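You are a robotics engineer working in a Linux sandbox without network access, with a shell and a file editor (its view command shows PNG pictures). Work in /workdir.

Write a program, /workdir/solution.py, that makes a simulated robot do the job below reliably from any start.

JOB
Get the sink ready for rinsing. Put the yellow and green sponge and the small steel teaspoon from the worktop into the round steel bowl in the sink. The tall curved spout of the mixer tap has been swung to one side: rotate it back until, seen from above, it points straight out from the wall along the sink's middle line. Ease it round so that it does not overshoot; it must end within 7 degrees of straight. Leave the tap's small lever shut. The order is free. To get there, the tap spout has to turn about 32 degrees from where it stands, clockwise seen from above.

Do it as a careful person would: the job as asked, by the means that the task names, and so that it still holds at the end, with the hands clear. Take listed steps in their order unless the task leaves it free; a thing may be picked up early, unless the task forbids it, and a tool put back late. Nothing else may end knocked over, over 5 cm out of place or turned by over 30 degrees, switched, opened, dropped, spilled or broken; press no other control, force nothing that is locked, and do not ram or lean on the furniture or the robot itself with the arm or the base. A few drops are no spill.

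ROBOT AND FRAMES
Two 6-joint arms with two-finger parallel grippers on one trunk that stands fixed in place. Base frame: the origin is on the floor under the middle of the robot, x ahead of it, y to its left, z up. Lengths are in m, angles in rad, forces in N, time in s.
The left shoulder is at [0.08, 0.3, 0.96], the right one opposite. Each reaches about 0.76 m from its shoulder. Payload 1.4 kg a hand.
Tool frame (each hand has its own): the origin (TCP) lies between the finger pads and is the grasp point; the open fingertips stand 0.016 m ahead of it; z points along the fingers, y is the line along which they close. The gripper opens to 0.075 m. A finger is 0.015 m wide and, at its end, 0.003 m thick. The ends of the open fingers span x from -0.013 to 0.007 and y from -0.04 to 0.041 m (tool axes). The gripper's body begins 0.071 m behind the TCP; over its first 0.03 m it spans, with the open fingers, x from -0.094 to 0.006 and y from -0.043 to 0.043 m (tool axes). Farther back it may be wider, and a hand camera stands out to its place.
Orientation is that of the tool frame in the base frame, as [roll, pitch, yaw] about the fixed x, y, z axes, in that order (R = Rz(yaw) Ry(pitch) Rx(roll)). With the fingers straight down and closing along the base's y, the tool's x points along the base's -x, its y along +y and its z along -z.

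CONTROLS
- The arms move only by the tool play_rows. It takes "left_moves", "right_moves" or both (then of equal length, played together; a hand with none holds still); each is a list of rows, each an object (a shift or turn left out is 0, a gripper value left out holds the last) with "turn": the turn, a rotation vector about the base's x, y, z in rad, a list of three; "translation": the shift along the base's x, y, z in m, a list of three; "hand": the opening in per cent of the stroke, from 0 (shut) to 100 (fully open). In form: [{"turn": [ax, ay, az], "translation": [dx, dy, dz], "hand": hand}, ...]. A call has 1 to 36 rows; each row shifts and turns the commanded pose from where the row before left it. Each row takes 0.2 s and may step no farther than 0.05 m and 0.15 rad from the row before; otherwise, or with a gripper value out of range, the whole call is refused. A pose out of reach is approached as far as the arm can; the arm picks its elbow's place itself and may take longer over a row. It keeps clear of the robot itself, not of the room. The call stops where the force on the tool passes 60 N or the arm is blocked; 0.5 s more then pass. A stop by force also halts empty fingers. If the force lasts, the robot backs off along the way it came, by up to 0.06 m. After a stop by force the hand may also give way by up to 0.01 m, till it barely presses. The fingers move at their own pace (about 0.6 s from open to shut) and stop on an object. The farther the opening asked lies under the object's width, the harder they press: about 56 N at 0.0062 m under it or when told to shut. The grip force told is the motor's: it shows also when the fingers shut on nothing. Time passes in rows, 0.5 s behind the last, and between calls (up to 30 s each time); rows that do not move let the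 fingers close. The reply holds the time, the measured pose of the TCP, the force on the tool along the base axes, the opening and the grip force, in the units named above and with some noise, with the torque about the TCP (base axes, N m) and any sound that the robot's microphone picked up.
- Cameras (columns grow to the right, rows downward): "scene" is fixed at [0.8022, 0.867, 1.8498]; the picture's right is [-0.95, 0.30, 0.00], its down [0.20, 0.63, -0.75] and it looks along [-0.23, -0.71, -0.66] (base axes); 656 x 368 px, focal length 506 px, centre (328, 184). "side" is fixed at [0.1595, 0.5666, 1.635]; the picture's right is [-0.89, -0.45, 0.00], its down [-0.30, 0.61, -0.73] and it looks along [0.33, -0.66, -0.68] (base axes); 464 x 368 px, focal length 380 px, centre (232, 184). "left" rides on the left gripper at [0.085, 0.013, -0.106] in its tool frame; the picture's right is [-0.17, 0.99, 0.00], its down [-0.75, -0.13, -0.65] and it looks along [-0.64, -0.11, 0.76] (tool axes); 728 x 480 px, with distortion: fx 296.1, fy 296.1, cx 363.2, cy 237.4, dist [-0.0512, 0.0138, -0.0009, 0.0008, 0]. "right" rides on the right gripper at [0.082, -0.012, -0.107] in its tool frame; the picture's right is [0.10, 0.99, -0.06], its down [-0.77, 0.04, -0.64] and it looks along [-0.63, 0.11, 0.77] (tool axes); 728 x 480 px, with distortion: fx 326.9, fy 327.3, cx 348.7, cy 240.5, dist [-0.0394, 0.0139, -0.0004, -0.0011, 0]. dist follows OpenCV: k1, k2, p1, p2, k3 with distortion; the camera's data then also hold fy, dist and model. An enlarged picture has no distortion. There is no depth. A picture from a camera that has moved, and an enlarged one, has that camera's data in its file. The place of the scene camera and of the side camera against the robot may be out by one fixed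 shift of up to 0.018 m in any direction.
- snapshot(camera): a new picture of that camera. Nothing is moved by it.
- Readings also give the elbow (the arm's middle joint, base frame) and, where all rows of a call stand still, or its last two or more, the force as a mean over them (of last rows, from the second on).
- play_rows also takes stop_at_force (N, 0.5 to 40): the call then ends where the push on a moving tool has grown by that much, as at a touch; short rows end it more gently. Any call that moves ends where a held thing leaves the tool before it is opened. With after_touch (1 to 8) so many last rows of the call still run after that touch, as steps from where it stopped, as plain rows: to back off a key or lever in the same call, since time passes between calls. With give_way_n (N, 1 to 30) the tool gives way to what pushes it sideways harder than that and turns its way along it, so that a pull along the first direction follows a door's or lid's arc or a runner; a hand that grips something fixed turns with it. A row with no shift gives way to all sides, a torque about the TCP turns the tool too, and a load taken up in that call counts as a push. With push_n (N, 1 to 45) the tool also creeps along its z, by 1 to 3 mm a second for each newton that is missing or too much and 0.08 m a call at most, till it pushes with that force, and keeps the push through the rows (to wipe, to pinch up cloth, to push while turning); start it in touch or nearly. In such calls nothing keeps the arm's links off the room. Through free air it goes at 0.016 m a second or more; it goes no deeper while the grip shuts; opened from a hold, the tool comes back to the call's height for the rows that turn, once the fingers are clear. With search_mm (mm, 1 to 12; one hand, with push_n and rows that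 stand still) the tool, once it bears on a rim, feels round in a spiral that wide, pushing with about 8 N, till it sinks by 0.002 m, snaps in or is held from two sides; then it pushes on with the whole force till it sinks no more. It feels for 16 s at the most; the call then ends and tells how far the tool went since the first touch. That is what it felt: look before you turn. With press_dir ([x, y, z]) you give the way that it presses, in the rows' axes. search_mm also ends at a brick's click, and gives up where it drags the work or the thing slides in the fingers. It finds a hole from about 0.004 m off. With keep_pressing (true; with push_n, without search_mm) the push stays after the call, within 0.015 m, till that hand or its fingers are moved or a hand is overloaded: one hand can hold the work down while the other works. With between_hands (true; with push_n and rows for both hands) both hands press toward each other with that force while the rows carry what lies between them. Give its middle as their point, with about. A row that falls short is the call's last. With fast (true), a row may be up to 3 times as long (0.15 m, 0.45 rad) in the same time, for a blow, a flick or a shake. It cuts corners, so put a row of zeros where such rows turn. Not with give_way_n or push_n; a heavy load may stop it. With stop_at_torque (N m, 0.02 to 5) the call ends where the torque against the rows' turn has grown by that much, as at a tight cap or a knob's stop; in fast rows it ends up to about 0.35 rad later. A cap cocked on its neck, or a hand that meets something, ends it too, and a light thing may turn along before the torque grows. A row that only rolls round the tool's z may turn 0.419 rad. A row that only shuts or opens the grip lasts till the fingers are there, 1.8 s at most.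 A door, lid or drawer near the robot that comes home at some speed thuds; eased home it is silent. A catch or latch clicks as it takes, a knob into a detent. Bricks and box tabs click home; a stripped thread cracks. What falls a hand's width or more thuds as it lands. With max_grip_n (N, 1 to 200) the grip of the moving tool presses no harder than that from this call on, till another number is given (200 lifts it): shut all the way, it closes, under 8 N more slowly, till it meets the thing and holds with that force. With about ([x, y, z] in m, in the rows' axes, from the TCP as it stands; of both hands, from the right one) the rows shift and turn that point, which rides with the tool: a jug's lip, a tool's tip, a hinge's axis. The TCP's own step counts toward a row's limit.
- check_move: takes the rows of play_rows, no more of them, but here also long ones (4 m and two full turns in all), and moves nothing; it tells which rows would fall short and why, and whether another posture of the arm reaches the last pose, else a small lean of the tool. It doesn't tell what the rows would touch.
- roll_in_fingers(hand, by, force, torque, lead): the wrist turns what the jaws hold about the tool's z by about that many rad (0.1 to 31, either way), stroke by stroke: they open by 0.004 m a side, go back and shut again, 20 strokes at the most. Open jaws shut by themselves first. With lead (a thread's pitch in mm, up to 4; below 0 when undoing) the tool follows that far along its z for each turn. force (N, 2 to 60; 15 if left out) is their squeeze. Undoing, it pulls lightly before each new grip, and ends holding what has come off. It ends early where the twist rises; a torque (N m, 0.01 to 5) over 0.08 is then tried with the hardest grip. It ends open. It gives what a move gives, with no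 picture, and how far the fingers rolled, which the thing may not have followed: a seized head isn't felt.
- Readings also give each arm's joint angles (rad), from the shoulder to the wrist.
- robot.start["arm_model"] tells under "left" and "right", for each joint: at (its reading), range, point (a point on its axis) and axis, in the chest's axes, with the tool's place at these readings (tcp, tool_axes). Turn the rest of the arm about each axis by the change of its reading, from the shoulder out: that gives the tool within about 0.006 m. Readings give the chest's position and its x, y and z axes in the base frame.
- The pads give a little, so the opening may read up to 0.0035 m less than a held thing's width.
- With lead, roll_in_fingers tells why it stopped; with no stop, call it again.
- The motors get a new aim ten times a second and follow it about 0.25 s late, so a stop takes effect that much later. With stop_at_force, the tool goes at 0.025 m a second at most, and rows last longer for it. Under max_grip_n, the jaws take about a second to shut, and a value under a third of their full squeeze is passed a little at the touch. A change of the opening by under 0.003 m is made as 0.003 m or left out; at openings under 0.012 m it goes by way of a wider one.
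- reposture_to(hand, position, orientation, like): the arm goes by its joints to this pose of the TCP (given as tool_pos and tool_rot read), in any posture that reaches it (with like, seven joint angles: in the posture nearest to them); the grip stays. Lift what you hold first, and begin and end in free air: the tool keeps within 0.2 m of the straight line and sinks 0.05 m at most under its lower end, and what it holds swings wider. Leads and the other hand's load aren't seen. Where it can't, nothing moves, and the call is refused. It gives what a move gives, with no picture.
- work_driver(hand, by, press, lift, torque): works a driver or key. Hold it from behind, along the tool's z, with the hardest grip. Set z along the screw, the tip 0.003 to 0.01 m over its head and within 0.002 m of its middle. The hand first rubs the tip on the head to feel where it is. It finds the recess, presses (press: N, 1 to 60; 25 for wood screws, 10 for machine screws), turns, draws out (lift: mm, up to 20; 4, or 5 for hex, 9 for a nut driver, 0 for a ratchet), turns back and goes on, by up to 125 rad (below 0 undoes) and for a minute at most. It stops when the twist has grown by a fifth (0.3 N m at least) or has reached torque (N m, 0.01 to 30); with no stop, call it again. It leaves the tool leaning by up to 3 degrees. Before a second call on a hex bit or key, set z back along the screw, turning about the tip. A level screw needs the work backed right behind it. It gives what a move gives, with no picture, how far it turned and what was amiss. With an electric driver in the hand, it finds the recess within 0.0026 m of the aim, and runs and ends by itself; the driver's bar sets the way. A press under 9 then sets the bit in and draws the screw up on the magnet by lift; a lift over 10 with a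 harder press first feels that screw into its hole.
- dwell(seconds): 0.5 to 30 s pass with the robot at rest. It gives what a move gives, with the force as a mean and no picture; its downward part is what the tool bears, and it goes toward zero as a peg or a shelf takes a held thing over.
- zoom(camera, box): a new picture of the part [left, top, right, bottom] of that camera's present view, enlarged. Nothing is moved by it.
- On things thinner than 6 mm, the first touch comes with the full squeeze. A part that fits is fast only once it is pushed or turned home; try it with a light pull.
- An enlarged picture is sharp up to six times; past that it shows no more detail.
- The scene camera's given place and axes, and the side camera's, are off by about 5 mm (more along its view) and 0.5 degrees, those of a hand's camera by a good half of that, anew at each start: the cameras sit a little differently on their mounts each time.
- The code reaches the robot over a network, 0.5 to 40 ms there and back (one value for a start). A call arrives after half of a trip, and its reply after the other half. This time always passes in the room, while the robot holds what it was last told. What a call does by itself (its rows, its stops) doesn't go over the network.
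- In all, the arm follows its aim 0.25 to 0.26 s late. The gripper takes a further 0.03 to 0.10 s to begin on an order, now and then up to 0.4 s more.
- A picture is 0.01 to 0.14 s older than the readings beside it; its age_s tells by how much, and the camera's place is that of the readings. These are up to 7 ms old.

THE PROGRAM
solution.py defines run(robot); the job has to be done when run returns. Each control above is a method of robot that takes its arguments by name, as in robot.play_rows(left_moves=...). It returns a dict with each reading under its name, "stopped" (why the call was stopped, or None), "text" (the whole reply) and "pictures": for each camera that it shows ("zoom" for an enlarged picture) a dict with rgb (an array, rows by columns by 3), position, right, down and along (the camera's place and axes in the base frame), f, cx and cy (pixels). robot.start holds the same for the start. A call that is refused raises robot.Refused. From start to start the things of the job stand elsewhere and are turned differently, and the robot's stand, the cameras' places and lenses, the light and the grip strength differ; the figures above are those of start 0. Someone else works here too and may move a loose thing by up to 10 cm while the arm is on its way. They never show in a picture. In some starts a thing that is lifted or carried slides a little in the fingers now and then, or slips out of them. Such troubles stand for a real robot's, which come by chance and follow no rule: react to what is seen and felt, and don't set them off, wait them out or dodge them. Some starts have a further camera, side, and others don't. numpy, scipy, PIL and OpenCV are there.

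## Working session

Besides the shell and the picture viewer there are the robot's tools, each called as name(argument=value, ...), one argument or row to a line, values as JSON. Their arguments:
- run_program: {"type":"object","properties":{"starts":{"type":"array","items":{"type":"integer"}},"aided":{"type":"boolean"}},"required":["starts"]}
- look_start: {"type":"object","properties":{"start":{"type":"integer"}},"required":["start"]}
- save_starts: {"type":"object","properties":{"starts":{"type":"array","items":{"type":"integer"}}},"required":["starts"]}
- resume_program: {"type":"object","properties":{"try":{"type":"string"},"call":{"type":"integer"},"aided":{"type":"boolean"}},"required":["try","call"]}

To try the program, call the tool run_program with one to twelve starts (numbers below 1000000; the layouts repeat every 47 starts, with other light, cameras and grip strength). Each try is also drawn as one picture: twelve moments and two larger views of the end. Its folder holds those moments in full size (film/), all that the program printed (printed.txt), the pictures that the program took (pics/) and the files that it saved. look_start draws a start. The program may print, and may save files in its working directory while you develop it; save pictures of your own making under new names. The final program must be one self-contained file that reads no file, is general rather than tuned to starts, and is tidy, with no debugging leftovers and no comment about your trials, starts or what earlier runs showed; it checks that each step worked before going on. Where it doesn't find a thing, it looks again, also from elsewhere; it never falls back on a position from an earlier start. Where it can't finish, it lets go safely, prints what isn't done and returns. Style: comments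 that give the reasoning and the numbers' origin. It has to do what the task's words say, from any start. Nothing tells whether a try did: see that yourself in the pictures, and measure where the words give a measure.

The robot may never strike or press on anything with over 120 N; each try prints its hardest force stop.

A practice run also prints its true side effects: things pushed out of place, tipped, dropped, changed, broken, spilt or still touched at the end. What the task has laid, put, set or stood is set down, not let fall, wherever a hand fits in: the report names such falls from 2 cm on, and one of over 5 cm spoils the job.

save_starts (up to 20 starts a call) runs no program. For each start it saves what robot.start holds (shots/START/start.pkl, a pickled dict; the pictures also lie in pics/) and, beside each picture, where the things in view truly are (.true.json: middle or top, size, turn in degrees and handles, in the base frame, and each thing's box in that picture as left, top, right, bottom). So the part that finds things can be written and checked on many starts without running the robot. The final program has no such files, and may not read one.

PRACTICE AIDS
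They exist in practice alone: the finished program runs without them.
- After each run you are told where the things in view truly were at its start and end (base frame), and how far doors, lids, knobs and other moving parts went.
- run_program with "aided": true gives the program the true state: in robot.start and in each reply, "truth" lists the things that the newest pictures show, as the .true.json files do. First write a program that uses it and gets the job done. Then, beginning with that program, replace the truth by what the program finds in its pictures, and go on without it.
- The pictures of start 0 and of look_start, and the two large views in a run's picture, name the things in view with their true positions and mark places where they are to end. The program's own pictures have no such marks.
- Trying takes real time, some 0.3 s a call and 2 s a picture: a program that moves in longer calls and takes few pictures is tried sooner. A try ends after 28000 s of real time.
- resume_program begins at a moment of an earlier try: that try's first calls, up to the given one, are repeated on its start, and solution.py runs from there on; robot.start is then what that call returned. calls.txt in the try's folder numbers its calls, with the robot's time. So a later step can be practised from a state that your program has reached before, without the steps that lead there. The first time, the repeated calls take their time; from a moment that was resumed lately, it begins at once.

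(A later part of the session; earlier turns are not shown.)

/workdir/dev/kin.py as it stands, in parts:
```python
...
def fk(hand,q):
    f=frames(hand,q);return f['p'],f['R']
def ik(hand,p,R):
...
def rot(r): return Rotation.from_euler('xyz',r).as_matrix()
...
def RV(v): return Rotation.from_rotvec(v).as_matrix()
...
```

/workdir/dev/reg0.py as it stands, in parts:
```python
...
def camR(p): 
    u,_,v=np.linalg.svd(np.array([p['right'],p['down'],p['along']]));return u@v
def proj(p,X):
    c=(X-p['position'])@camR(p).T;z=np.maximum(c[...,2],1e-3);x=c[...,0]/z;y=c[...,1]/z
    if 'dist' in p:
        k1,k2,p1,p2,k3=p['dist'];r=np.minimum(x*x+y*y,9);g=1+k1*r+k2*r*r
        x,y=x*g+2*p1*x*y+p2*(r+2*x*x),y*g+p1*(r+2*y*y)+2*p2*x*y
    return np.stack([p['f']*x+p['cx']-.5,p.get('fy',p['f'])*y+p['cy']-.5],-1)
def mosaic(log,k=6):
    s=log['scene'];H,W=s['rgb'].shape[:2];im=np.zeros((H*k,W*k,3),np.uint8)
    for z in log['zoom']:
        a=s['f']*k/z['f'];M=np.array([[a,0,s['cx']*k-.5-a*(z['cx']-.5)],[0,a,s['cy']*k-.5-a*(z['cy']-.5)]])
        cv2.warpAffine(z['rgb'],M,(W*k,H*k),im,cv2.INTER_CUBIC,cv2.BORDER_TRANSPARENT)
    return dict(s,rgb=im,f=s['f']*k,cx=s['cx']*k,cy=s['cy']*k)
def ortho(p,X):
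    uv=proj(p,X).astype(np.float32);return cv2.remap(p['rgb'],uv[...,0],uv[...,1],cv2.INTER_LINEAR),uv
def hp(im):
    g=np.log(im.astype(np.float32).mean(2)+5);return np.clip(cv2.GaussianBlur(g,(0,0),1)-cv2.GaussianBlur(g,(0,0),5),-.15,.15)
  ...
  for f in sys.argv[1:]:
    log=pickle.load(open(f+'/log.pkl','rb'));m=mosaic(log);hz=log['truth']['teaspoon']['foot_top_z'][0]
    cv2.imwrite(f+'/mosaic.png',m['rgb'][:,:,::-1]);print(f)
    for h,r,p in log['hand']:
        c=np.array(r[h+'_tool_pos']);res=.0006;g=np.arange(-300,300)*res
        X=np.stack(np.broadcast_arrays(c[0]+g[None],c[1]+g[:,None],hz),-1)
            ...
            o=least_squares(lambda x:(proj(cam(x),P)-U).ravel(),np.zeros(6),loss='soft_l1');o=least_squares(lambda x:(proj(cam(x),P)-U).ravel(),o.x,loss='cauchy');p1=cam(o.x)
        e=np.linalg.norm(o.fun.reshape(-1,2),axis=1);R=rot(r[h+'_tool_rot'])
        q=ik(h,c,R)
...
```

run_program(
  starts=[1,2,5,13,15,17,19,20,22,23,25,27],
  aided=true,
)

```text
start 1: the program ran to its end; ended at 103 s after 73 calls; force stops 0; side effects: none; picture: runs/006_start1/film.png
truly, at the start (base frame, m): sponge middle [0.398, -0.211, 0.897]; steel mixing bowl middle [0.631, 0.263, 0.776], turned 121.0 degrees; teaspoon middle [0.568, -0.042, 0.888], turned 173.0 degrees; tap spout middle [0.822, 0.236, 1.147], turned to 32.0 degrees (shut 0.0, open 60.0); dish brush middle [0.441, -0.471, 0.9], turned -102.0 degrees; kettle base plug middle [0.551, -0.617, 1.047], turned 176.0 degrees; kettle switch middle [0.606, -0.414, 0.918], turned to 0.0 degrees (shut 0.0, open 14.0); kettle base cord middle [0.6, -0.556, 0.912]; top drawer middle [0.555, -0.331, 0.752], slid to 0.0 (shut 0.0, open 0.464)
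truly, at the end (base frame, m): sponge middle [0.398, -0.211, 0.897]; steel mixing bowl middle [0.631, 0.263, 0.776], turned 121.0 degrees; teaspoon middle [0.568, -0.042, 0.888], turned 173.0 degrees; tap spout middle [0.822, 0.236, 1.147], turned to 32.0 degrees (shut 0.0, open 60.0); dish brush middle [0.441, -0.471, 0.9], turned -102.0 degrees; kettle switch middle [0.606, -0.414, 0.918], turned to 0.0 degrees (shut 0.0, open 14.0); top drawer middle [0.555, -0.331, 0.752], slid to 0.0 (shut 0.0, open 0.464); kettle base plug middle [0.551, -0.617, 1.047], turned 176.0 degrees
truly, parts that move: tap spout turns from 0 (shut) to 60 (open) degrees: 32 at the start, 32 to 32 on the way, 32 at the end; kettle switch turns from 0 (shut) to 14 (open) degrees: 0 at the start, 0 to 0 on the way, 0 at the end; top drawer slides from 0 (shut) to 464 (open) mm: 0 at the start, 0 to 0 on the way, 0 at the end; spray bottle trigger turns from 0 (shut) to 20 (open) degrees: -0 at the start, -0 to -0 on the way, -0 at the end; kettle lid turns from 0 (shut) to 82 (open) degrees: -0 at the start, -0 to -0 on the way, -0 at the end; second drawer slides from 0 (shut) to 464 (open) mm: 0 at the start, 0 to 0 on the way, 0 at the end; washing-up liquid pump slides from 0 (shut) to 13 (open) mm: -0 at the start, -0 to -0 on the way, -0 at the end; tap lever turns from 0 (shut) to 40 (open) degrees: 0 at the start, 0 to 0 on the way, 0 at the end

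start 2: the program ran to its end; ended at 109 s after 75 calls; force stops 0; side effects: none; picture: runs/006_start2/film.png
truly, at the start (base frame, m): sponge middle [0.483, -0.146, 0.907]; steel mixing bowl middle [0.658, 0.182, 0.786], turned 179.0 degrees; teaspoon middle [0.645, -0.214, 0.898], turned 38.0 degrees; tap spout middle [0.842, 0.194, 1.156], turned to 32.0 degrees (shut 0.0, open 60.0); dish brush middle [0.563, -0.517, 0.91], turned -106.0 degrees; top drawer middle [0.668, -0.407, 0.763], slid to 0.0 (shut 0.0, open 0.463)
truly, at the end (base frame, m): sponge middle [0.483, -0.146, 0.907]; steel mixing bowl middle [0.658, 0.182, 0.786], turned 179.0 degrees; teaspoon middle [0.645, -0.214, 0.898], turned 38.0 degrees; tap spout middle [0.842, 0.194, 1.156], turned to 32.0 degrees (shut 0.0, open 60.0); dish brush middle [0.563, -0.517, 0.91], turned -106.0 degrees
truly, parts that move: tap spout turns from 0 (shut) to 60 (open) degrees: 32 at the start, 32 to 32 on the way, 32 at the end; top drawer slides from 0 (shut) to 463 (open) mm: 0 at the start, 0 to 0 on the way, 0 at the end; spray bottle trigger turns from 0 (shut) to 20 (open) degrees: -0 at the start, -0 to -0 on the way, -0 at the end; washing-up liquid pump slides from 0 (shut) to 13 (open) mm: -0 at the start, -0 to -0 on the way, -0 at the end; kettle switch turns from 0 (shut) to 14 (open) degrees: 0 at the start, 0 to 0 on the way, 0 at the end; kettle lid turns from 0 (shut) to 82 (open) degrees: -0 at the start, -0 to -0 on the way, -0 at the end; second drawer slides from 0 (shut) to 463 (open) mm: 0 at the start, 0 to 0 on the way, 0 at the end

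start 5: the program ran to its end; ended at 110 s after 75 calls; force stops 0; side effects: none; picture: runs/006_start5/film.png
truly, at the start (base frame, m): sponge middle [0.408, -0.126, 0.916]; steel mixing bowl middle [0.642, 0.276, 0.795], turned 149.0 degrees; teaspoon middle [0.578, -0.177, 0.907], turned 80.0 degrees; tap spout middle [0.827, 0.22, 1.167], turned to 32.0 degrees (shut 0.0, open 60.0); dish brush middle [0.468, -0.406, 0.919], turned -83.0 degrees; top drawer middle [0.632, -0.379, 0.771], slid to 0.0 (shut 0.0, open 0.466); plug middle [0.868, 0.457, 0.916], turned -82.0 degrees; tap lever middle [0.893, 0.206, 0.97], turned to 0.0 degrees (shut 0.0, open 40.0); second drawer middle [0.632, -0.379, 0.63], slid to 0.0 (shut 0.0, open 0.466); kettle switch middle [0.694, -0.455, 0.937], turned to 0.0 degrees (shut 0.0, open 14.0)
truly, at the end (base frame, m): sponge middle [0.408, -0.126, 0.916]; steel mixing bowl middle [0.642, 0.276, 0.795], turned 149.0 degrees; teaspoon middle [0.578, -0.177, 0.907], turned 80.0 degrees; tap spout middle [0.827, 0.22, 1.167], turned to 32.0 degrees (shut 0.0, open 60.0); dish brush middle [0.468, -0.406, 0.919], turned -83.0 degrees
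truly, parts that move: tap spout turns from 0 (shut) to 60 (open) degrees: 32 at the start, 32 to 32 on the way, 32 at the end; top drawer slides from 0 (shut) to 466 (open) mm: 0 at the start, 0 to 0 on the way, 0 at the end; tap lever turns from 0 (shut) to 40 (open) degrees: 0 at the start, 0 to 0 on the way, 0 at the end; second drawer slides from 0 (shut) to 466 (open) mm: 0 at the start, 0 to 0 on the way, 0 at the end; kettle switch turns from 0 (shut) to 14 (open) degrees: 0 at the start, 0 to 0 on the way, 0 at the end; spray bottle trigger turns from 0 (shut) to 20 (open) degrees: -0 at the start, -0 to -0 on the way, -0 at the end; kettle lid turns from 0 (shut) to 82 (open) degrees: -0 at the start, -0 to -0 on the way, -0 at the end; washing-up liquid pump slides from 0 (shut) to 13 (open) mm: -0 at the start, -0 to -0 on the way, -0 at the end

start 13: the program ran to its end; ended at 66 s after 63 calls; force stops 0; side effects: none; picture: runs/006_start13/film.png
truly, at the start (base frame, m): sponge middle [0.412, -0.246, 0.92]; steel mixing bowl middle [0.68, 0.122, 0.799], turned -43.0 degrees; teaspoon middle [0.539, -0.336, 0.911], turned -144.0 degrees; tap spout middle [0.835, 0.075, 1.172], turned to 32.0 degrees (shut 0.0, open 60.0); dish brush middle [0.349, -0.575, 0.924], turned -93.0 degrees; kettle switch middle [0.584, -0.568, 0.942], turned to 0.0 degrees (shut 0.0, open 14.0); top drawer middle [0.536, -0.482, 0.775], slid to 0.0 (shut 0.0, open 0.467); kettle base plug middle [0.518, -0.769, 1.072], turned 173.0 degrees; kettle base cord middle [0.57, -0.711, 0.936]
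truly, at the end (base frame, m): sponge middle [0.412, -0.246, 0.92]; steel mixing bowl middle [0.68, 0.122, 0.799], turned -43.0 degrees; teaspoon middle [0.539, -0.336, 0.911], turned -144.0 degrees; tap spout middle [0.835, 0.075, 1.172], turned to 32.0 degrees (shut 0.0, open 60.0); dish brush middle [0.349, -0.575, 0.924], turned -93.0 degrees; top drawer middle [0.536, -0.482, 0.775], slid to 0.0 (shut 0.0, open 0.467); spray bottle trigger middle [0.665, -0.292, 1.126], turned to -0.0 degrees (shut 0.0, open 20.0)
truly, parts that move: tap spout turns from 0 (shut) to 60 (open) degrees: 32 at the start, 32 to 32 on the way, 32 at the end; kettle switch turns from 0 (shut) to 14 (open) degrees: 0 at the start, 0 to 0 on the way, 0 at the end; top drawer slides from 0 (shut) to 467 (open) mm: 0 at the start, 0 to 0 on the way, 0 at the end; spray bottle trigger turns from 0 (shut) to 20 (open) degrees: -0 at the start, -0 to -0 on the way, -0 at the end; washing-up liquid pump slides from 0 (shut) to 13 (open) mm: -0 at the start, -0 to -0 on the way, -0 at the end; kettle lid turns from 0 (shut) to 82 (open) degrees: -0 at the start, -0 to -0 on the way, -0 at the end; second drawer slides from 0 (shut) to 467 (open) mm: 0 at the start, 0 to 0 on the way, 0 at the end

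start 15: the program ran to its end; ended at 108 s after 75 calls; force stops 0; side effects: none; picture: runs/006_start15/film.png
truly, at the start (base frame, m): sponge middle [0.47, -0.134, 0.913]; steel mixing bowl middle [0.623, 0.241, 0.792], turned -46.0 degrees; teaspoon middle [0.586, -0.312, 0.904], turned 140.0 degrees; tap spout middle [0.831, 0.207, 1.163], turned to 32.0 degrees (shut 0.0, open 60.0); dish brush middle [0.523, -0.549, 0.917], turned -69.0 degrees; top drawer middle [0.645, -0.392, 0.769], slid to 0.0 (shut 0.0, open 0.464); second drawer middle [0.645, -0.392, 0.628], slid to 0.0 (shut 0.0, open 0.464); kettle switch middle [0.708, -0.467, 0.934], turned to 0.0 degrees (shut 0.0, open 14.0)
truly, at the end (base frame, m): sponge middle [0.47, -0.134, 0.913]; steel mixing bowl middle [0.623, 0.241, 0.792], turned -46.0 degrees; teaspoon middle [0.586, -0.312, 0.904], turned 140.0 degrees; tap spout middle [0.831, 0.207, 1.163], turned to 32.0 degrees (shut 0.0, open 60.0); dish brush middle [0.523, -0.549, 0.917], turned -69.0 degrees
truly, parts that move: tap spout turns from 0 (shut) to 60 (open) degrees: 32 at the start, 32 to 32 on the way, 32 at the end; top drawer slides from 0 (shut) to 464 (open) mm: 0 at the start, 0 to 0 on the way, 0 at the end; second drawer slides from 0 (shut) to 464 (open) mm: 0 at the start, 0 to 0 on the way, 0 at the end; kettle switch turns from 0 (shut) to 14 (open) degrees: 0 at the start, 0 to 0 on the way, 0 at the end; spray bottle trigger turns from 0 (shut) to 20 (open) degrees: -0 at the start, -0 to -0 on the way, -0 at the end; washing-up liquid pump slides from 0 (shut) to 13 (open) mm: -0 at the start, -0 to -0 on the way, -0 at the end; kettle lid turns from 0 (shut) to 82 (open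) degrees: -0 at the start, -0 to -0 on the way, -0 at the end

start 17: the program ran to its end; ended at 111 s after 75 calls; force stops 0; side effects: none; picture: runs/006_start17/film.png
truly, at the start (base frame, m): sponge middle [0.491, -0.136, 0.9]; steel mixing bowl middle [0.595, 0.178, 0.779], turned 153.0 degrees; teaspoon middle [0.634, -0.076, 0.891], turned -15.0 degrees; tap spout middle [0.795, 0.203, 1.15], turned to 32.0 degrees (shut 0.0, open 60.0); dish brush middle [0.548, -0.473, 0.904], turned -99.0 degrees; top drawer middle [0.625, -0.4, 0.756], slid to 0.0 (shut 0.0, open 0.463); plug middle [0.828, 0.441, 0.9], turned -82.0 degrees; tap lever middle [0.861, 0.192, 0.954], turned to 0.0 degrees (shut 0.0, open 40.0); spray bottle middle [0.683, -0.173, 1.016], turned -120.0 degrees; second drawer middle [0.625, -0.4, 0.616], slid to 0.0 (shut 0.0, open 0.463)
truly, at the end (base frame, m): sponge middle [0.491, -0.136, 0.9]; steel mixing bowl middle [0.595, 0.178, 0.779], turned 153.0 degrees; teaspoon middle [0.634, -0.076, 0.891], turned -15.0 degrees; tap spout middle [0.795, 0.203, 1.15], turned to 32.0 degrees (shut 0.0, open 60.0); dish brush middle [0.548, -0.473, 0.904], turned -99.0 degrees
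truly, parts that move: tap spout turns from 0 (shut) to 60 (open) degrees: 32 at the start, 32 to 32 on the way, 32 at the end; top drawer slides from 0 (shut) to 463 (open) mm: 0 at the start, 0 to 0 on the way, 0 at the end; tap lever turns from 0 (shut) to 40 (open) degrees: 0 at the start, 0 to 0 on the way, 0 at the end; second drawer slides from 0 (shut) to 463 (open) mm: 0 at the start, 0 to 0 on the way, 0 at the end; spray bottle trigger turns from 0 (shut) to 20 (open) degrees: -0 at the start, -0 to -0 on the way, -0 at the end; washing-up liquid pump slides from 0 (shut) to 13 (open) mm: -0 at the start, -0 to -0 on the way, -0 at the end; kettle lid turns from 0 (shut) to 82 (open) degrees: -0 at the start, -0 to -0 on the way, -0 at the end

start 19: the program ran to its end; ended at 73 s after 64 calls; force stops 0; side effects: none; picture: runs/006_start19/film.png
truly, at the start (base frame, m): sponge middle [0.45, -0.086, 0.937]; steel mixing bowl middle [0.612, 0.289, 0.811], turned 56.0 degrees; teaspoon middle [0.558, -0.274, 0.928], turned -21.0 degrees; tap spout middle [0.817, 0.241, 1.199], turned to 32.0 degrees (shut 0.0, open 60.0); dish brush middle [0.486, -0.519, 0.94], turned -44.0 degrees; top drawer middle [0.613, -0.382, 0.787], slid to 0.0 (shut 0.0, open 0.485); kettle switch middle [0.677, -0.461, 0.96], turned to 0.0 degrees (shut 0.0, open 14.0); second drawer middle [0.613, -0.382, 0.64], slid to 0.0 (shut 0.0, open 0.485)
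truly, at the end (base frame, m): sponge middle [0.45, -0.086, 0.937]; steel mixing bowl middle [0.612, 0.289, 0.811], turned 56.0 degrees; teaspoon middle [0.558, -0.274, 0.928], turned -21.0 degrees; tap spout middle [0.817, 0.241, 1.199], turned to 32.0 degrees (shut 0.0, open 60.0); dish brush middle [0.486, -0.519, 0.94], turned -44.0 degrees
truly, parts that move: tap spout turns from 0 (shut) to 60 (open) degrees: 32 at the start, 32 to 32 on the way, 32 at the end; top drawer slides from 0 (shut) to 485 (open) mm: 0 at the start, 0 to 0 on the way, 0 at the end; kettle switch turns from 0 (shut) to 14 (open) degrees: 0 at the start, 0 to 0 on the way, 0 at the end; second drawer slides from 0 (shut) to 485 (open) mm: 0 at the start, 0 to 0 on the way, 0 at the end; spray bottle trigger turns from 0 (shut) to 20 (open) degrees: -0 at the start, -0 to -0 on the way, -0 at the end; washing-up liquid pump slides from 0 (shut) to 13 (open) mm: -0 at the start, -0 to -0 on the way, -0 at the end; kettle lid turns from 0 (shut) to 82 (open) degrees: -0 at the start, -0 to -0 on the way, -0 at the end

start 20: the program ran to its end; ended at 68 s after 63 calls; force stops 0; side effects: none; picture: runs/006_start20/film.png
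truly, at the start (base frame, m): sponge middle [0.381, -0.259, 0.927]; steel mixing bowl middle [0.649, 0.109, 0.803], turned -135.0 degrees; teaspoon middle [0.518, -0.277, 0.918], turned 158.0 degrees; tap spout middle [0.835, 0.046, 1.183], turned to 32.0 degrees (shut 0.0, open 60.0); dish brush middle [0.369, -0.498, 0.931], turned -109.0 degrees; kettle switch middle [0.58, -0.608, 0.949], turned to 0.0 degrees (shut 0.0, open 14.0); top drawer middle [0.532, -0.52, 0.779], slid to 0.0 (shut 0.0, open 0.475); kettle base plug middle [0.513, -0.812, 1.081], turned 173.0 degrees; kettle base cord middle [0.567, -0.753, 0.943]
truly, at the end (base frame, m): sponge middle [0.381, -0.259, 0.927]; steel mixing bowl middle [0.649, 0.109, 0.803], turned -135.0 degrees; teaspoon middle [0.518, -0.277, 0.918], turned 158.0 degrees; tap spout middle [0.835, 0.046, 1.183], turned to 32.0 degrees (shut 0.0, open 60.0); dish brush middle [0.369, -0.498, 0.931], turned -109.0 degrees
truly, parts that move: tap spout turns from 0 (shut) to 60 (open) degrees: 32 at the start, 32 to 32 on the way, 32 at the end; kettle switch turns from 0 (shut) to 14 (open) degrees: 0 at the start, 0 to 0 on the way, 0 at the end; top drawer slides from 0 (shut) to 475 (open) mm: 0 at the start, 0 to 0 on the way, 0 at the end; spray bottle trigger turns from 0 (shut) to 20 (open) degrees: -0 at the start, -0 to -0 on the way, -0 at the end; washing-up liquid pump slides from 0 (shut) to 13 (open) mm: -0 at the start, -0 to -0 on the way, -0 at the end; kettle lid turns from 0 (shut) to 82 (open) degrees: -0 at the start, -0 to -0 on the way, -0 at the end; second drawer slides from 0 (shut) to 475 (open) mm: 0 at the start, 0 to 0 on the way, 0 at the end

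start 22: the program ran to its end; ended at 62 s after 60 calls; force stops 0; side effects: none; picture: runs/006_start22/film.png
truly, at the start (base frame, m): sponge middle [0.478, 0.097, 0.93]; steel mixing bowl middle [0.663, 0.395, 0.806], turned -63.0 degrees; teaspoon middle [0.737, -0.014, 0.921], turned 17.0 degrees; tap spout middle [0.826, 0.463, 1.186], turned to 32.0 degrees (shut 0.0, open 60.0); dish brush middle [0.569, -0.311, 0.933], turned -59.0 degrees; top drawer middle [0.658, -0.156, 0.782], slid to 0.0 (shut 0.0, open 0.475); kettle switch middle [0.725, -0.231, 0.952], turned to 0.0 degrees (shut 0.0, open 14.0); kettle base cord middle [0.744, -0.375, 0.946]
truly, at the end (base frame, m): sponge middle [0.478, 0.097, 0.93]; steel mixing bowl middle [0.663, 0.395, 0.806], turned -63.0 degrees; teaspoon middle [0.737, -0.014, 0.921], turned 17.0 degrees; tap spout middle [0.826, 0.463, 1.186], turned to 32.0 degrees (shut 0.0, open 60.0); dish brush middle [0.569, -0.311, 0.933], turned -59.0 degrees
truly, parts that move: tap spout turns from 0 (shut) to 60 (open) degrees: 32 at the start, 32 to 32 on the way, 32 at the end; top drawer slides from 0 (shut) to 475 (open) mm: 0 at the start, 0 to 0 on the way, 0 at the end; kettle switch turns from 0 (shut) to 14 (open) degrees: 0 at the start, 0 to 0 on the way, 0 at the end; spray bottle trigger turns from 0 (shut) to 20 (open) degrees: -0 at the start, -0 to -0 on the way, -0 at the end; kettle lid turns from 0 (shut) to 82 (open) degrees: -0 at the start, -0 to -0 on the way, -0 at the end; second drawer slides from 0 (shut) to 475 (open) mm: 0 at the start, 0 to 0 on the way, 0 at the end; washing-up liquid pump slides from 0 (shut) to 13 (open) mm: -0 at the start, -0 to -0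 on the way, -0 at the end

start 23: the program ran to its end; ended at 66 s after 63 calls; force stops 0; side effects: none; picture: runs/006_start23/film.png
truly, at the start (base frame, m): sponge middle [0.375, -0.232, 0.93]; steel mixing bowl middle [0.685, 0.187, 0.806], turned -11.0 degrees; teaspoon middle [0.483, -0.185, 0.92], turned 100.0 degrees; tap spout middle [0.825, 0.101, 1.186], turned to 32.0 degrees (shut 0.0, open 60.0); dish brush middle [0.431, -0.558, 0.932], turned -48.0 degrees; kettle switch middle [0.62, -0.57, 0.951], turned to 0.0 degrees (shut 0.0, open 14.0); top drawer middle [0.565, -0.486, 0.782], slid to 0.0 (shut 0.0, open 0.475)
truly, at the end (base frame, m): sponge middle [0.375, -0.232, 0.93]; steel mixing bowl middle [0.685, 0.187, 0.806], turned -11.0 degrees; teaspoon middle [0.483, -0.185, 0.92], turned 100.0 degrees; tap spout middle [0.825, 0.101, 1.186], turned to 32.0 degrees (shut 0.0, open 60.0); dish brush middle [0.431, -0.558, 0.932], turned -48.0 degrees
truly, parts that move: tap spout turns from 0 (shut) to 60 (open) degrees: 32 at the start, 32 to 32 on the way, 32 at the end; kettle switch turns from 0 (shut) to 14 (open) degrees: 0 at the start, 0 to 0 on the way, 0 at the end; top drawer slides from 0 (shut) to 475 (open) mm: 0 at the start, 0 to 0 on the way, 0 at the end; spray bottle trigger turns from 0 (shut) to 20 (open) degrees: -0 at the start, -0 to -0 on the way, -0 at the end; washing-up liquid pump slides from 0 (shut) to 13 (open) mm: -0 at the start, -0 to -0 on the way, -0 at the end

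start 25: the program ran to its end; ended at 72 s after 65 calls; force stops 0; side effects: none; picture: runs/006_start25/film.png
truly, at the start (base frame, m): sponge middle [0.439, -0.168, 0.919]; steel mixing bowl middle [0.662, 0.2, 0.795], turned -96.0 degrees; teaspoon middle [0.528, -0.233, 0.91], turned -82.0 degrees; tap spout middle [0.864, 0.111, 1.175], turned to 32.0 degrees (shut 0.0, open 60.0); dish brush middle [0.477, -0.474, 0.923], turned -136.0 degrees; top drawer middle [0.604, -0.476, 0.771], slid to 0.0 (shut 0.0, open 0.475); spray bottle middle [0.693, -0.264, 1.038], turned -129.0 degrees; second drawer middle [0.604, -0.476, 0.628], slid to 0.0 (shut 0.0, open 0.475)
truly, at the end (base frame, m): sponge middle [0.439, -0.168, 0.919]; steel mixing bowl middle [0.662, 0.2, 0.795], turned -96.0 degrees; teaspoon middle [0.528, -0.233, 0.91], turned -82.0 degrees; tap spout middle [0.864, 0.111, 1.175], turned to 32.0 degrees (shut 0.0, open 60.0); dish brush middle [0.477, -0.474, 0.923], turned -136.0 degrees
truly, parts that move: tap spout turns from 0 (shut) to 60 (open) degrees: 32 at the start, 32 to 32 on the way, 32 at the end; top drawer slides from 0 (shut) to 475 (open) mm: 0 at the start, 0 to 0 on the way, 0 at the end; second drawer slides from 0 (shut) to 475 (open) mm: 0 at the start, 0 to 0 on the way, 0 at the end; spray bottle trigger turns from 0 (shut) to 20 (open) degrees: -0 at the start, -0 to -0 on the way, -0 at the end; washing-up liquid pump slides from 0 (shut) to 13 (open) mm: -0 at the start, -0 to -0 on the way, -0 at the end; kettle lid turns from 0 (shut) to 82 (open) degrees: -0 at the start, -0 to -0 on the way, -0 at the end; kettle switch turns from 0 (shut) to 14 (open) degrees: 0 at the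 start, 0 to 0 on the way, 0 at the end

start 27: the program ran to its end; ended at 109 s after 75 calls; force stops 0; side effects: none; picture: runs/006_start27/film.png
truly, at the start (base frame, m): sponge middle [0.465, -0.306, 0.897]; steel mixing bowl middle [0.661, 0.16, 0.776], turned -109.0 degrees; teaspoon middle [0.494, -0.15, 0.888], turned 94.0 degrees; tap spout middle [0.795, 0.19, 1.146], turned to 32.0 degrees (shut 0.0, open 60.0); dish brush middle [0.491, -0.536, 0.899], turned -88.0 degrees; top drawer middle [0.596, -0.403, 0.753], slid to 0.0 (shut 0.0, open 0.463); plug middle [0.843, 0.412, 0.896], turned -87.0 degrees; tap lever middle [0.86, 0.176, 0.951], turned to 0.0 degrees (shut 0.0, open 40.0); kettle switch middle [0.657, -0.479, 0.918], turned to 0.0 degrees (shut 0.0, open 14.0); second drawer middle [0.596, -0.403, 0.613], slid to 0.0 (shut 0.0, open 0.463)
truly, at the end (base frame, m): sponge middle [0.465, -0.306, 0.897]; steel mixing bowl middle [0.661, 0.16, 0.776], turned -109.0 degrees; teaspoon middle [0.494, -0.15, 0.888], turned 94.0 degrees; tap spout middle [0.795, 0.19, 1.146], turned to 32.0 degrees (shut 0.0, open 60.0); dish brush middle [0.491, -0.536, 0.899], turned -88.0 degrees
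truly, parts that move: tap spout turns from 0 (shut) to 60 (open) degrees: 32 at the start, 32 to 32 on the way, 32 at the end; top drawer slides from 0 (shut) to 463 (open) mm: 0 at the start, 0 to 0 on the way, 0 at the end; tap lever turns from 0 (shut) to 40 (open) degrees: 0 at the start, 0 to 0 on the way, 0 at the end; kettle switch turns from 0 (shut) to 14 (open) degrees: 0 at the start, 0 to 0 on the way, 0 at the end; second drawer slides from 0 (shut) to 463 (open) mm: 0 at the start, 0 to 0 on the way, 0 at the end; kettle lid turns from 0 (shut) to 82 (open) degrees: -0 at the start, -0 to -0 on the way, -0 at the end; spray bottle trigger turns from 0 (shut) to 20 (open) degrees: -0 at the start, -0 to -0 on the way, -0 at the end; washing-up liquid pump slides from 0 (shut) to 13 (open) mm: -0 at the start, -0 to -0 on the way, -0 at the end
```

```bash
cd /workdir; grep -H STOP runs/00[56]*/printed.txt | cut -c1-250 | head; cat > dev/reg1.py <<'E'
# collect correspondences scene px <-> hand px for every hand view
from reg0 import *
import glob
out={}
for f in sorted(glob.glob('/workdir/runs/00[56]_*')):
    log=pickle.load(open(f+'/log.pkl','rb'));m=mosaic(log);hz=log['truth']['teaspoon']['foot_top_z'][0]
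    cv2.imwrite(f+'/mosaic.png',m['rgb'][:,:,::-1]);V=[]
    for h,r,p in log['hand']:
        c=np.array(r[h+'_tool_pos']);res=.0006;g=np.arange(-330,330)*res
        X=np.stack(np.broadcast_arrays(c[0]+g[None],c[1]+g[:,None],hz),-1)
        A,su=ortho(m,X);a=hp(A);p1=dict(p)
        try:
          for it,S in enumerate((80,12,4)):
            B,uv=ortho(p1,X);b=hp(B);P=[];U=[]
            for y in range(105,556,25):
                for x in range(105,556,25):
                    t=b[y-24:y+24,x-24:x+24]
                    if B[y-24:y+24,x-24:x+24].max(2).min()==0: continue
                    n=cv2.matchTemplate(a[y-24-S:y+24+S,x-24-S:x+24+S],t,cv2.TM_CCOEFF_NORMED);_,v,_,l=cv2.minMaxLoc(n)
                    if v>(.42,.5,.6)[it] and 0<min(l) and max(l)<2*S:
                        i,j=l;sub=lambda a,b,c:.5*(a-c)/(a-2*b+c)
                        P.append(X[y+j-S,x+i-S]+res*np.array([sub(*n[j,i-1:i+2]),sub(*n[j-1:j+2,i]),0]));U.append(uv[y,x])
            P=np.array(P);U=np.array(U)
            if it==0:
                K=np.array([[p['f'],0,p['cx']],[0,p['fy'],p['cy']],[0,0,1]])
                _,mk=cv2.findHomography(cv2.undistortPoints(U[:,None],K,p['dist'])[:,0],P[:,:2]*1000,cv2.RANSAC,2.0,maxIters=20000);mk=mk[:,0]>0;P=P[mk];U=U[mk]
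            def cam(x):
                R=camR(p)@RV(x[3:]).T;return dict(p,position=c+x[:3]+RV(x[3:])@(p['position']-c),right=R[0],down=R[1],along=R[2])
            o=least_squares(lambda x:(proj(cam(x),P)-U).ravel(),np.zeros(6),loss='soft_l1');o=least_squares(lambda x:(proj(cam(x),P)-U).ravel(),o.x,loss='cauchy');p1=cam(o.x)
        except Exception as e: print('fail',f,h);continue
        e=np.linalg.norm(o.fun.reshape(-1,2),axis=1);k=e<1
        if k.sum()>30: V.append(dict(h=h,p=c,R=rot(r[h+'_tool_rot']),cam={a:b for a,b in p.items() if a!='rgb'},U=U[k],S=proj(m,P[k])))
    print(f,len(V),len(log['hand']))
    out[int(f.split('start')[1])]=dict(dir=f,views=V,scene={a:b for a,b in m.items() if a!='rgb'},truth=log['truth'],hz=hz)
pickle.dump(out,open('/workdir/dev/corr.pkl','wb'))
E
time python3 dev/reg1.py
```

```text
/workdir/runs/005_start0 14 14
/workdir/runs/005_start4 14 14
/workdir/runs/005_start7 10 10
/workdir/runs/005_start8 8 8
/workdir/runs/006_start1 14 14
/workdir/runs/006_start13 8 10
/workdir/runs/006_start15 14 14
/workdir/runs/006_start17 14 14
/workdir/runs/006_start19 10 10
/workdir/runs/006_start2 14 14
fail /workdir/runs/006_start20 right
/workdir/runs/006_start20 7 10
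/workdir/runs/006_start22 8 8
/workdir/runs/006_start23 10 10
/workdir/runs/006_start25 4 10
/workdir/runs/006_start27 14 14
/workdir/runs/006_start5 14 14
real	1m39.174s
user	1m44.186s
sys	0m1.185s
```

```bash
cd /workdir; cat > dev/cal0.py <<'E'
from reg0 import *
D=pickle.load(open('/workdir/dev/corr.pkl','rb'))
def moved(p,t,r):
    R=camR(p)@RV(r).T;return dict(p,position=p['position']+t,right=R[0],down=R[1],along=R[2])
def onplane(p,uv,z):
    d=np.stack([(uv[...,0]+.5-p['cx'])/p['f'],(uv[...,1]+.5-p['cy'])/p['f'],1+0*uv[...,0]],-1)@camR(p)
    return p['position']+d*((z-p['position'][2])/d[...,2:])
d2=np.radians
for s,d in D.items():
    V=d['views'];n=len(V)
    sig=np.r_[[.012]*3,[d2(.4)]*3,.03,np.tile(np.r_[d2([.7,.7,.7,3,2,3]),[.002]*3,[d2(.3)]*3],2),np.tile(d2([.15]*6),n)]
    def res(u):
        x=u*sig;sc=moved(d['scene'],x[:3],x[3:6]);r=[u]
        for i,v in enumerate(V):
            a=x[7:19] if v['h']=='left' else x[19:31]
            q=ik(v['h'],v['p'],v['R']);p,R=fk(v['h'],q+a[:6]+x[31+6*i:37+6*i])
            c=v['cam'];Rc=camR(c)@v['R']@RV(a[9:]).T@R.T
            cam=dict(c,position=p+R@(v['R'].T@(c['position']-v['p'])+a[6:9]),right=Rc[0],down=Rc[1],along=Rc[2])
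            k=slice(None,None,max(1,len(v['U'])//30))
            r.append((proj(cam,onplane(sc,v['S'][k],.91+x[6]))-v['U'][k]).ravel()/.3)
        return np.concatenate(r)
    o=least_squares(res,np.zeros(len(sig)),method='lm',max_nfev=1500);x=o.x*sig
    print(s,'rms %.2f dh %.1f'%(o.fun[len(sig):].std()*.3,(x[6]+.91-d['hz'])*1e3),'cam',x[:3]*1e3,np.degrees(x[3:6]),'play',np.degrees(x[31:].reshape(-1,6).std(0)))
    for a in (x[7:19],x[19:31]): print('      ',np.degrees(a[:6]),a[6:9]*1e3,np.degrees(a[9:]))
    d['x']=x
pickle.dump(D,open('/workdir/dev/corr2.pkl','wb'))
E
time python3 dev/cal0.py
```

```text
0 rms 0.12 dh 0.9 cam [-24.5    8.62  -6.  ] [0.46 0.37 0.23] play [0.08 0.04 0.04 0.05 0.06 0.07]
       [ 0.69  0.45  0.04  3.85  0.34 -1.3 ] [ 0.56 -0.18  0.28] [-0.01 -0.09 -0.  ]
       [-0.23 -0.45  0.05  1.86  1.79 -2.77] [ 0.21  0.74 -1.05] [-0.04 -0.02 -0.07]
4 rms 0.11 dh -5.5 cam [ 7.11 -9.58  4.96] [0.01 0.4  1.11] play [0.09 0.06 0.03 0.05 0.08 0.08]
       [ 1.21  0.96 -0.03  0.02  1.78 -1.05] [0.75 1.42 0.68] [ 0.28  0.05 -0.08]
       [ 1.53 -0.11  0.49 -3.71 -1.11  4.05] [-3.23  0.59 -0.92] [-0.12 -0.21  0.02]
7 rms 0.17 dh -0.9 cam [-2.6  -7.68 12.27] [-0.07  0.53  0.08] play [0.09 0.09 0.09 0.11 0.16 0.11]
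       [-0.03  0.13  0.35  2.49  1.36  0.11] [ 0.15 -0.77  0.08] [-0.12  0.13  0.04]
       [ 0.02  0.59 -0.4   2.93 -0.51  1.59] [-0.77  1.27 -0.65] [ 0.09  0.02 -0.04]
8 rms 0.11 dh -0.9 cam [20.95 12.82 -6.3 ] [-0.    0.06 -1.27] play [0.18 0.31 0.07 0.21 0.05 0.16]
       [ 0.48 -1.08  3.26 -5.45 -0.65  0.14] [ 2.45  1.36 -6.83] [ 0.14  0.08 -0.05]
       [ 0.32  0.22 -0.17 -0.22 -0.13  0.22] [-5.49  0.33  0.44] [0.01 0.31 0.01]
1 rms 0.11 dh -3.1 cam [ 17.23  -5.75 -10.09] [-0.13 -0.   -1.31] play [0.11 0.16 0.07 0.08 0.12 0.13]
       [-1.58  0.32  0.56 -2.38  1.09  1.49] [-2.8  -1.28  1.31] [-0.17 -0.1   0.07]
       [-0.82  0.2   0.55  0.87 -0.95 -0.39] [1.27 2.85 0.11] [-0.04  0.2  -0.15]
13 rms 0.13 dh 2.7 cam [-8.03  0.07 -1.6 ] [0.39 0.11 0.04] play [0.09 0.03 0.02 0.04 0.09 0.06]
       [ 0.8   0.4   0.4   5.84 -0.16  3.37] [0.44 0.92 0.09] [ 0.03  0.04 -0.01]
       [-0.62 -0.38 -0.2   1.83  2.19  2.03] [-1.03 -0.45 -0.54] [-0.31  0.15  0.04]
15 rms 0.11 dh 2.4 cam [ 6.89 -3.84  1.95] [-0.33  0.05 -1.1 ] play [0.09 0.05 0.04 0.05 0.15 0.09]
       [-1.16  0.25 -0.71  1.48  0.18  5.21] [2.19 1.46 1.67] [-0.08 -0.2  -0.02]
       [-0.56  0.48 -0.68  3.87 -0.1  -2.13] [ 1.1   1.47 -1.13] [-0.06  0.19 -0.1 ]
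17 rms 0.14 dh 2.5 cam [-3.47 -4.54 -5.02] [-0.37 -0.19  0.4 ] play [0.12 0.06 0.04 0.03 0.11 0.08]
       [ 0.26  0.14  0.4   2.08 -0.   -3.15] [ 0.95  0.69 -0.86] [ 0.16  0.11 -0.06]
       [-0.45  0.26 -0.32  2.3   0.26  2.  ] [-3.56 -1.13 -0.46] [-0.08  0.    0.09]
19 rms 0.12 dh -2.6 cam [ 9.79 -6.63 -6.93] [-0.34 -0.36  0.2 ] play [0.08 0.06 0.04 0.05 0.15 0.1 ]
       [ 0.59  0.68  0.31  2.03  0.48 -2.03] [-1.62  0.37  0.49] [-0.01  0.13 -0.04]
       [ 0.3   0.18  0.08  0.03 -0.18 -2.09] [-1.31 -0.33 -0.56] [0.05 0.2  0.  ]
2 rms 0.14 dh 0.3 cam [ 1.54  1.17 -7.96] [ 0.19 -0.1   0.75] play [0.11 0.05 0.03 0.04 0.09 0.06]
       [ 0.53  1.07 -0.99  2.16  0.61 -1.31] [-4.46 -1.56  4.23] [ 0.1  -0.09  0.04]
       [ 0.7  -0.69  0.47 -0.02 -0.85  1.49] [ 1.42  0.49 -1.34] [ 0.09  0.09 -0.01]
20 rms 0.09 dh -6.7 cam [ 7.22 34.    5.48] [ 0.38 -0.35  1.09] play [0.09 0.07 0.05 0.05 0.02 0.09]
       [ 0.98  1.16 -0.11 -0.94  2.24  1.46] [-6.23  0.93  1.54] [-0.03  0.39 -0.04]
       [ 1.42 -0.7   1.07 -5.76  1.09 -2.98] [-0.72  1.17  0.38] [ 0.03 -0.1  -0.09]
22 rms 0.09 dh 1.7 cam [ -4.03   1.5  -13.38] [0.36 0.11 0.08] play [0.06 0.06 0.03 0.02 0.06 0.05]
       [ 1.12  0.49 -0.5   2.44  0.25 -2.45] [ 1.03  1.15 -0.55] [-0.11 -0.03 -0.08]
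       [ 0.67 -0.15 -0.05 -1.57  1.77 -2.1 ] [ 0.76  0.46 -0.1 ] [-0.03 -0.06 -0.05]
23 rms 0.09 dh 4.4 cam [-8.72 -2.94  4.79] [0.32 0.23 0.45] play [0.1  0.04 0.05 0.04 0.03 0.05]
       [ 0.34  0.38  0.24  3.2   0.03 -0.82] [0.63 0.33 0.26] [ 0.01  0.01 -0.02]
       [-0.23 -0.19 -0.02  2.04  2.43 -0.7 ] [-1.24  1.83  0.11] [ 0.16  0.09 -0.1 ]
25 rms 0.15 dh -0.0 cam [-25.68   8.2   10.61] [-0.17  0.27 -0.01] play [0.1  0.06 0.02 0.07 0.03 0.09]
       [ 0. -0. -0. -0.  0.  0.] [0. 0. 0.] [0. 0. 0.]
       [0.14 0.74 0.43 6.13 0.73 2.39] [0.94 1.05 0.57] [ 0.37 -0.06 -0.03]
27 rms 0.12 dh 3.6 cam [ 0.25  3.47 -6.6 ] [ 0.09 -0.61 -0.17] play [0.11 0.07 0.05 0.07 0.12 0.1 ]
       [ 0.12  0.13 -0.18  1.41  0.49  0.41] [ 3.54 -0.34  0.63] [-0.16  0.19  0.03]
       [ 0.13 -0.87 -0.4   1.25  0.68  0.35] [ 0.67 -0.08 -2.58] [-0.25  0.07  0.  ]
5 rms 0.10 dh 0.4 cam [-14.05   7.79  -4.41] [-0.05  0.01  0.77] play [0.14 0.04 0.04 0.05 0.07 0.1 ]
       [ 0.17  1.78 -3.06  4.13  0.77  4.19] [-0.77  2.51  8.58] [ 0.02  0.42 -0.08]
       [ 0.04 -0.59  0.39 -0.41  1.18 -1.84] [-2.3   1.42  0.66] [ 0.13  0.13 -0.08]
real	0m42.763s
user	0m42.834s
sys	0m0.072s
```

```bash
cd /workdir; cat > dev/common.py <<'E'
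from reg0 import *
def moved(p,t,r):
    R=camR(p)@RV(r).T;return dict(p,position=p['position']+t,right=R[0],down=R[1],along=R[2])
def onplane(p,uv,z):
    uv=np.asarray(uv,float)
    d=np.stack([(uv[...,0]+.5-p['cx'])/p['f'],(uv[...,1]+.5-p['cy'])/p['f'],1+0*uv[...,0]],-1)@camR(p)
    return p['position']+d*((z-p['position'][2])/d[...,2:])
def kframe(T):
    sp=T['tap spout'];pv=np.array(sp['pivot']);hd=np.array(sp['handles'][0]);h=T['teaspoon']['foot_top_z'][0]
    v=hd-pv;yaw=np.arctan2(-v[1],-v[0])-np.radians(sp['now'])
    sc=(sp['centre'][2]-T['steel mixing bowl']['foot_top_z'][0])/0.4357
    return np.array([pv[0],pv[1],h]),yaw,sc
def k2w(K,X): return K[0]+K[2]*np.asarray(X)@RV([0,0,K[1]]).T
def w2k(K,X): return (np.asarray(X)-K[0])@RV([0,0,K[1]])/K[2]
def load(s,D=None):
    D=D or pickle.load(open('/workdir/dev/corr2.pkl','rb'));d=D[s]
    m=dict(d['scene'],rgb=cv2.imread(d['dir']+'/mosaic.png')[:,:,::-1].copy())
    return d,m,moved(m,d['x'][:3],d['x'][3:6]),kframe(d['truth'])
def bright(im): return np.clip(im*(125/np.median(im[im>0])),0,255).astype(np.uint8)
def grid(ims,n,out='/workdir/dev/t.png'):
    ims=list(ims)
    while len(ims)%n: ims.append(ims[0]*0)
    g=np.vstack([np.hstack(ims[i:i+n]) for i in range(0,len(ims),n)])
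    cv2.imwrite(out,g[:,:,::-1] if g.ndim==3 else g)
E
cat > dev/o1.py <<'E'
from common import *
ims=[]
for s in (7,0,17,22):
    d,m,c,K=load(s)
    x=np.arange(.1,-.6,-.001);y=np.arange(.33,-.67,-.001)
    X=np.stack(np.broadcast_arrays(x[:,None],y[None],0.),-1)
    im=bright(ortho(c,k2w(K,X))[0])
    for i in range(0,700,100):
        for j in range(30,1000,100): cv2.drawMarker(im,(j,i),(255,0,0),0,7)
    ims.append(im)
grid(ims,2)
E
python3 dev/o1.py
```

```text
(no output)
```

View /workdir/dev/t.png

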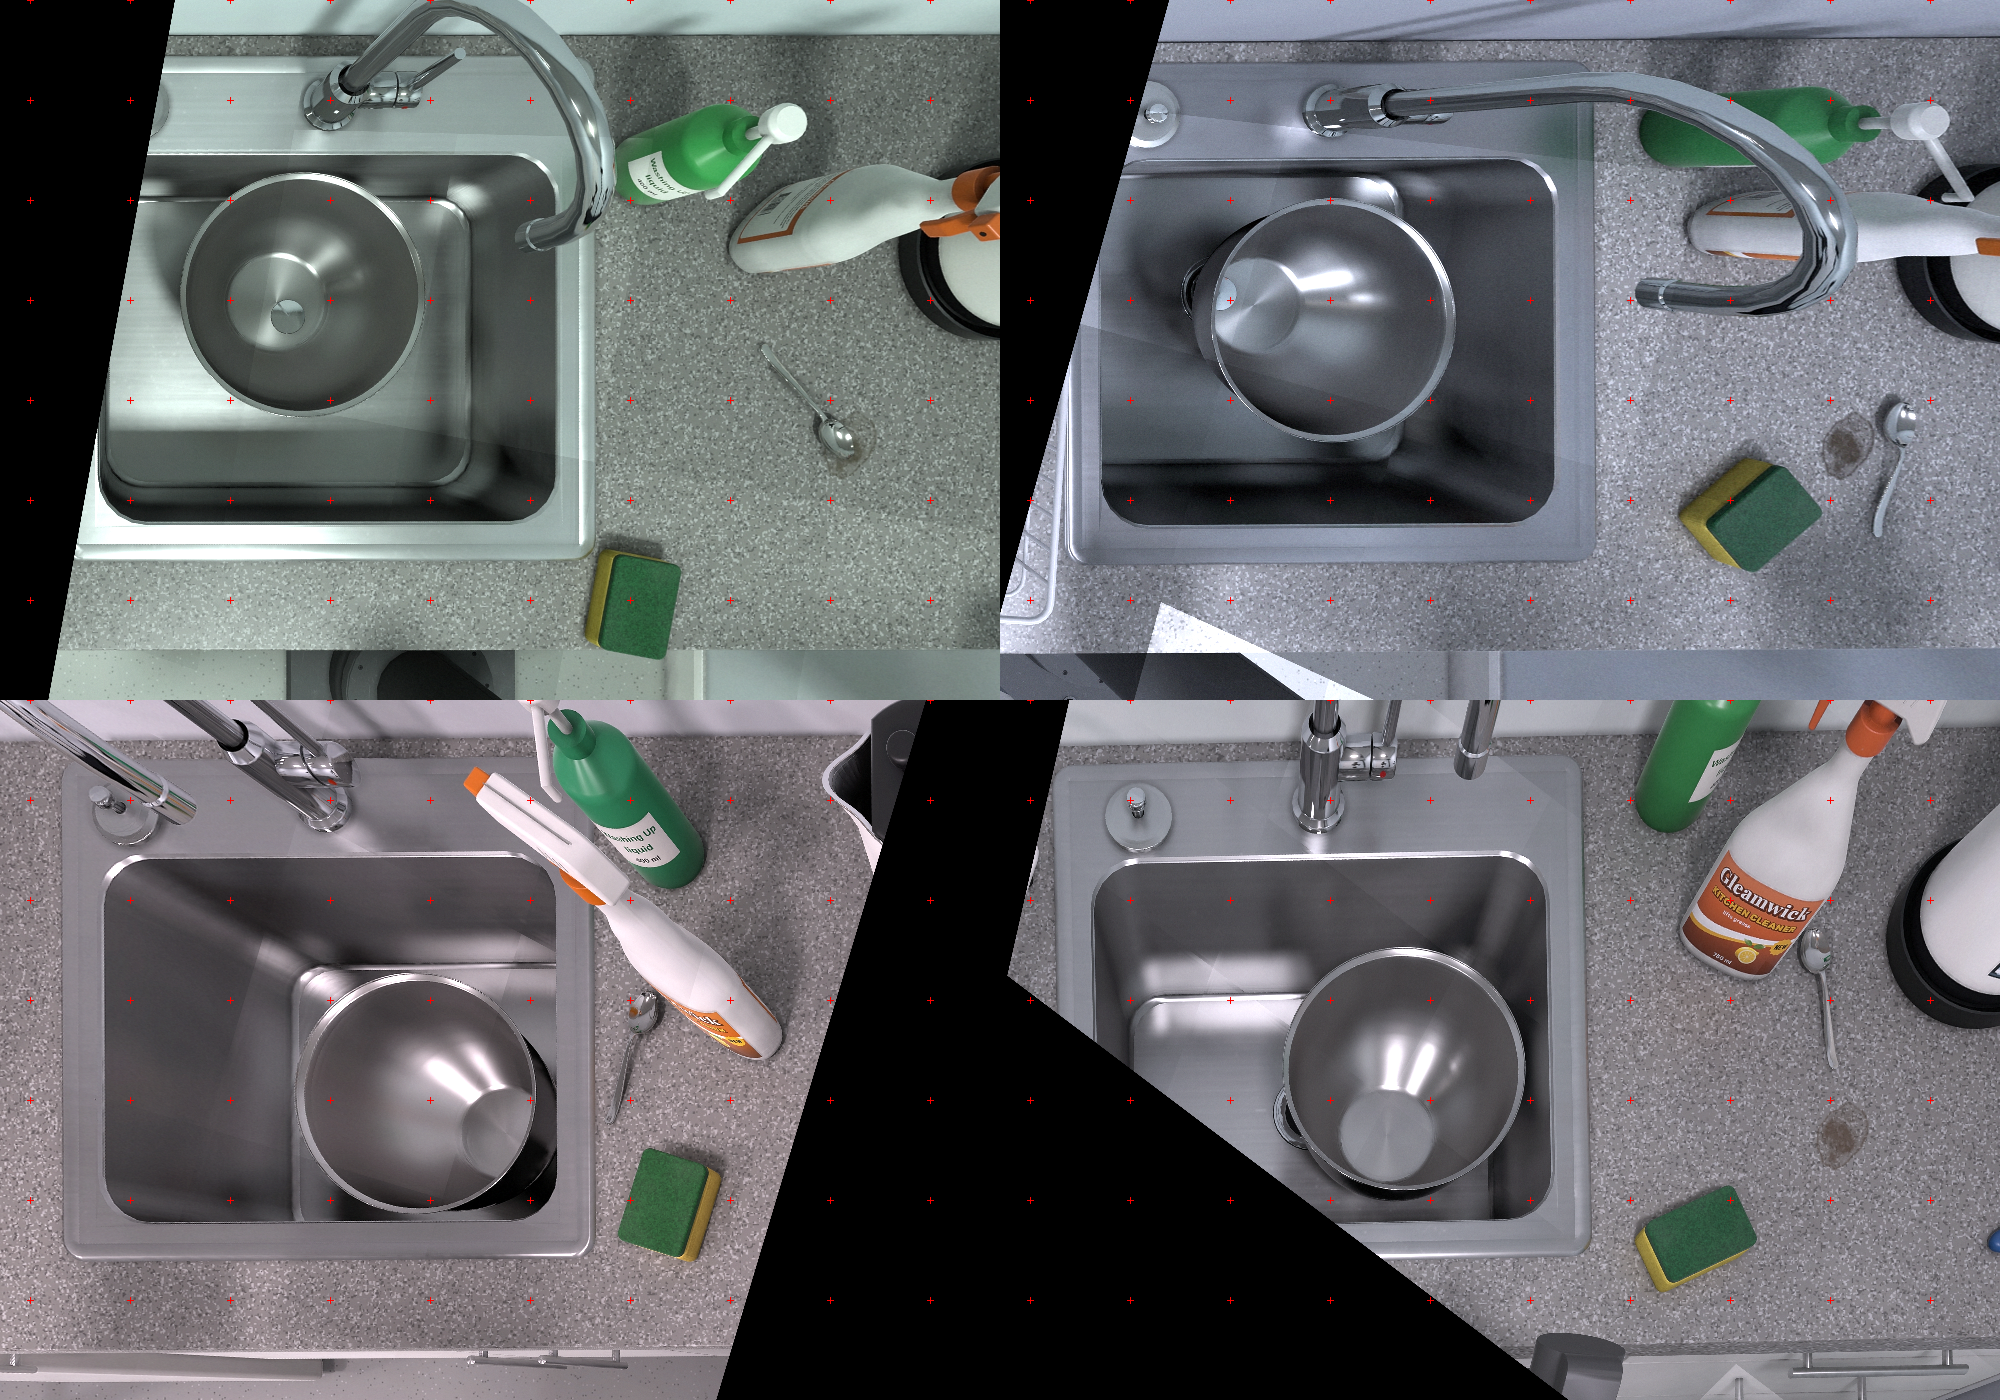

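```bash
cd /workdir; cat > dev/o2.py <<'E'
from common import *
from scipy import ndimage as ndi
D=pickle.load(open('/workdir/dev/corr2.pkl','rb'))
for s in (7,22,19):
    d,m,c,K=load(s,D)
    x=np.arange(.1,-.6,-.001);y=np.arange(.33,-.9,-.001)
    X=np.stack(np.broadcast_arrays(x[:,None],y[None],0.),-1)
    a=hp(ortho(c,k2w(K,X))[0])
    t=a[540:600,760:820];n=cv2.matchTemplate(a,t,cv2.TM_CCOEFF_NORMED)
    pk=np.argwhere((n==ndi.maximum_filter(n,15))&(n>.3));print(s,K[2],[(int(p[0]-540),int(p[1]-760),round(float(n[tuple(p)]),2)) for p in pk][:30])
ims=[]
for s in D:
    d,m,c,K=load(s,D);t=d['truth']['teaspoon']
    u=np.arange(-.1,.1,.0005);v=np.arange(.04,-.04,-.0005)
    X=np.stack(np.broadcast_arrays(u[None],v[:,None],0.),-1)@RV([0,0,np.radians(t['yaw'])]).T+t['centre']
    im=bright(ortho(c,X)[0]);e=(c['position']-t['centre'])@RV([0,0,np.radians(t['yaw'])]);cv2.putText(im,'%d %.1f %.1f'%(s,e[0]/e[2],e[1]/e[2]),(3,14),0,.5,(255,255,0),1);ims.append(im)
grid(ims,4)
E
python3 dev/o2.py
```

```text
7 1.0420013770943313 [(-392, -705, 0.33), (-354, -712, 0.33), (-238, -733, 0.31), (-143, -750, 0.4), (-116, -755, 0.49), (0, 0, 1.0)]
22 1.0144594904750974 [(0, 0, 1.0)]
19 1.0374110626577924 [(0, 0, 1.0)]
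```

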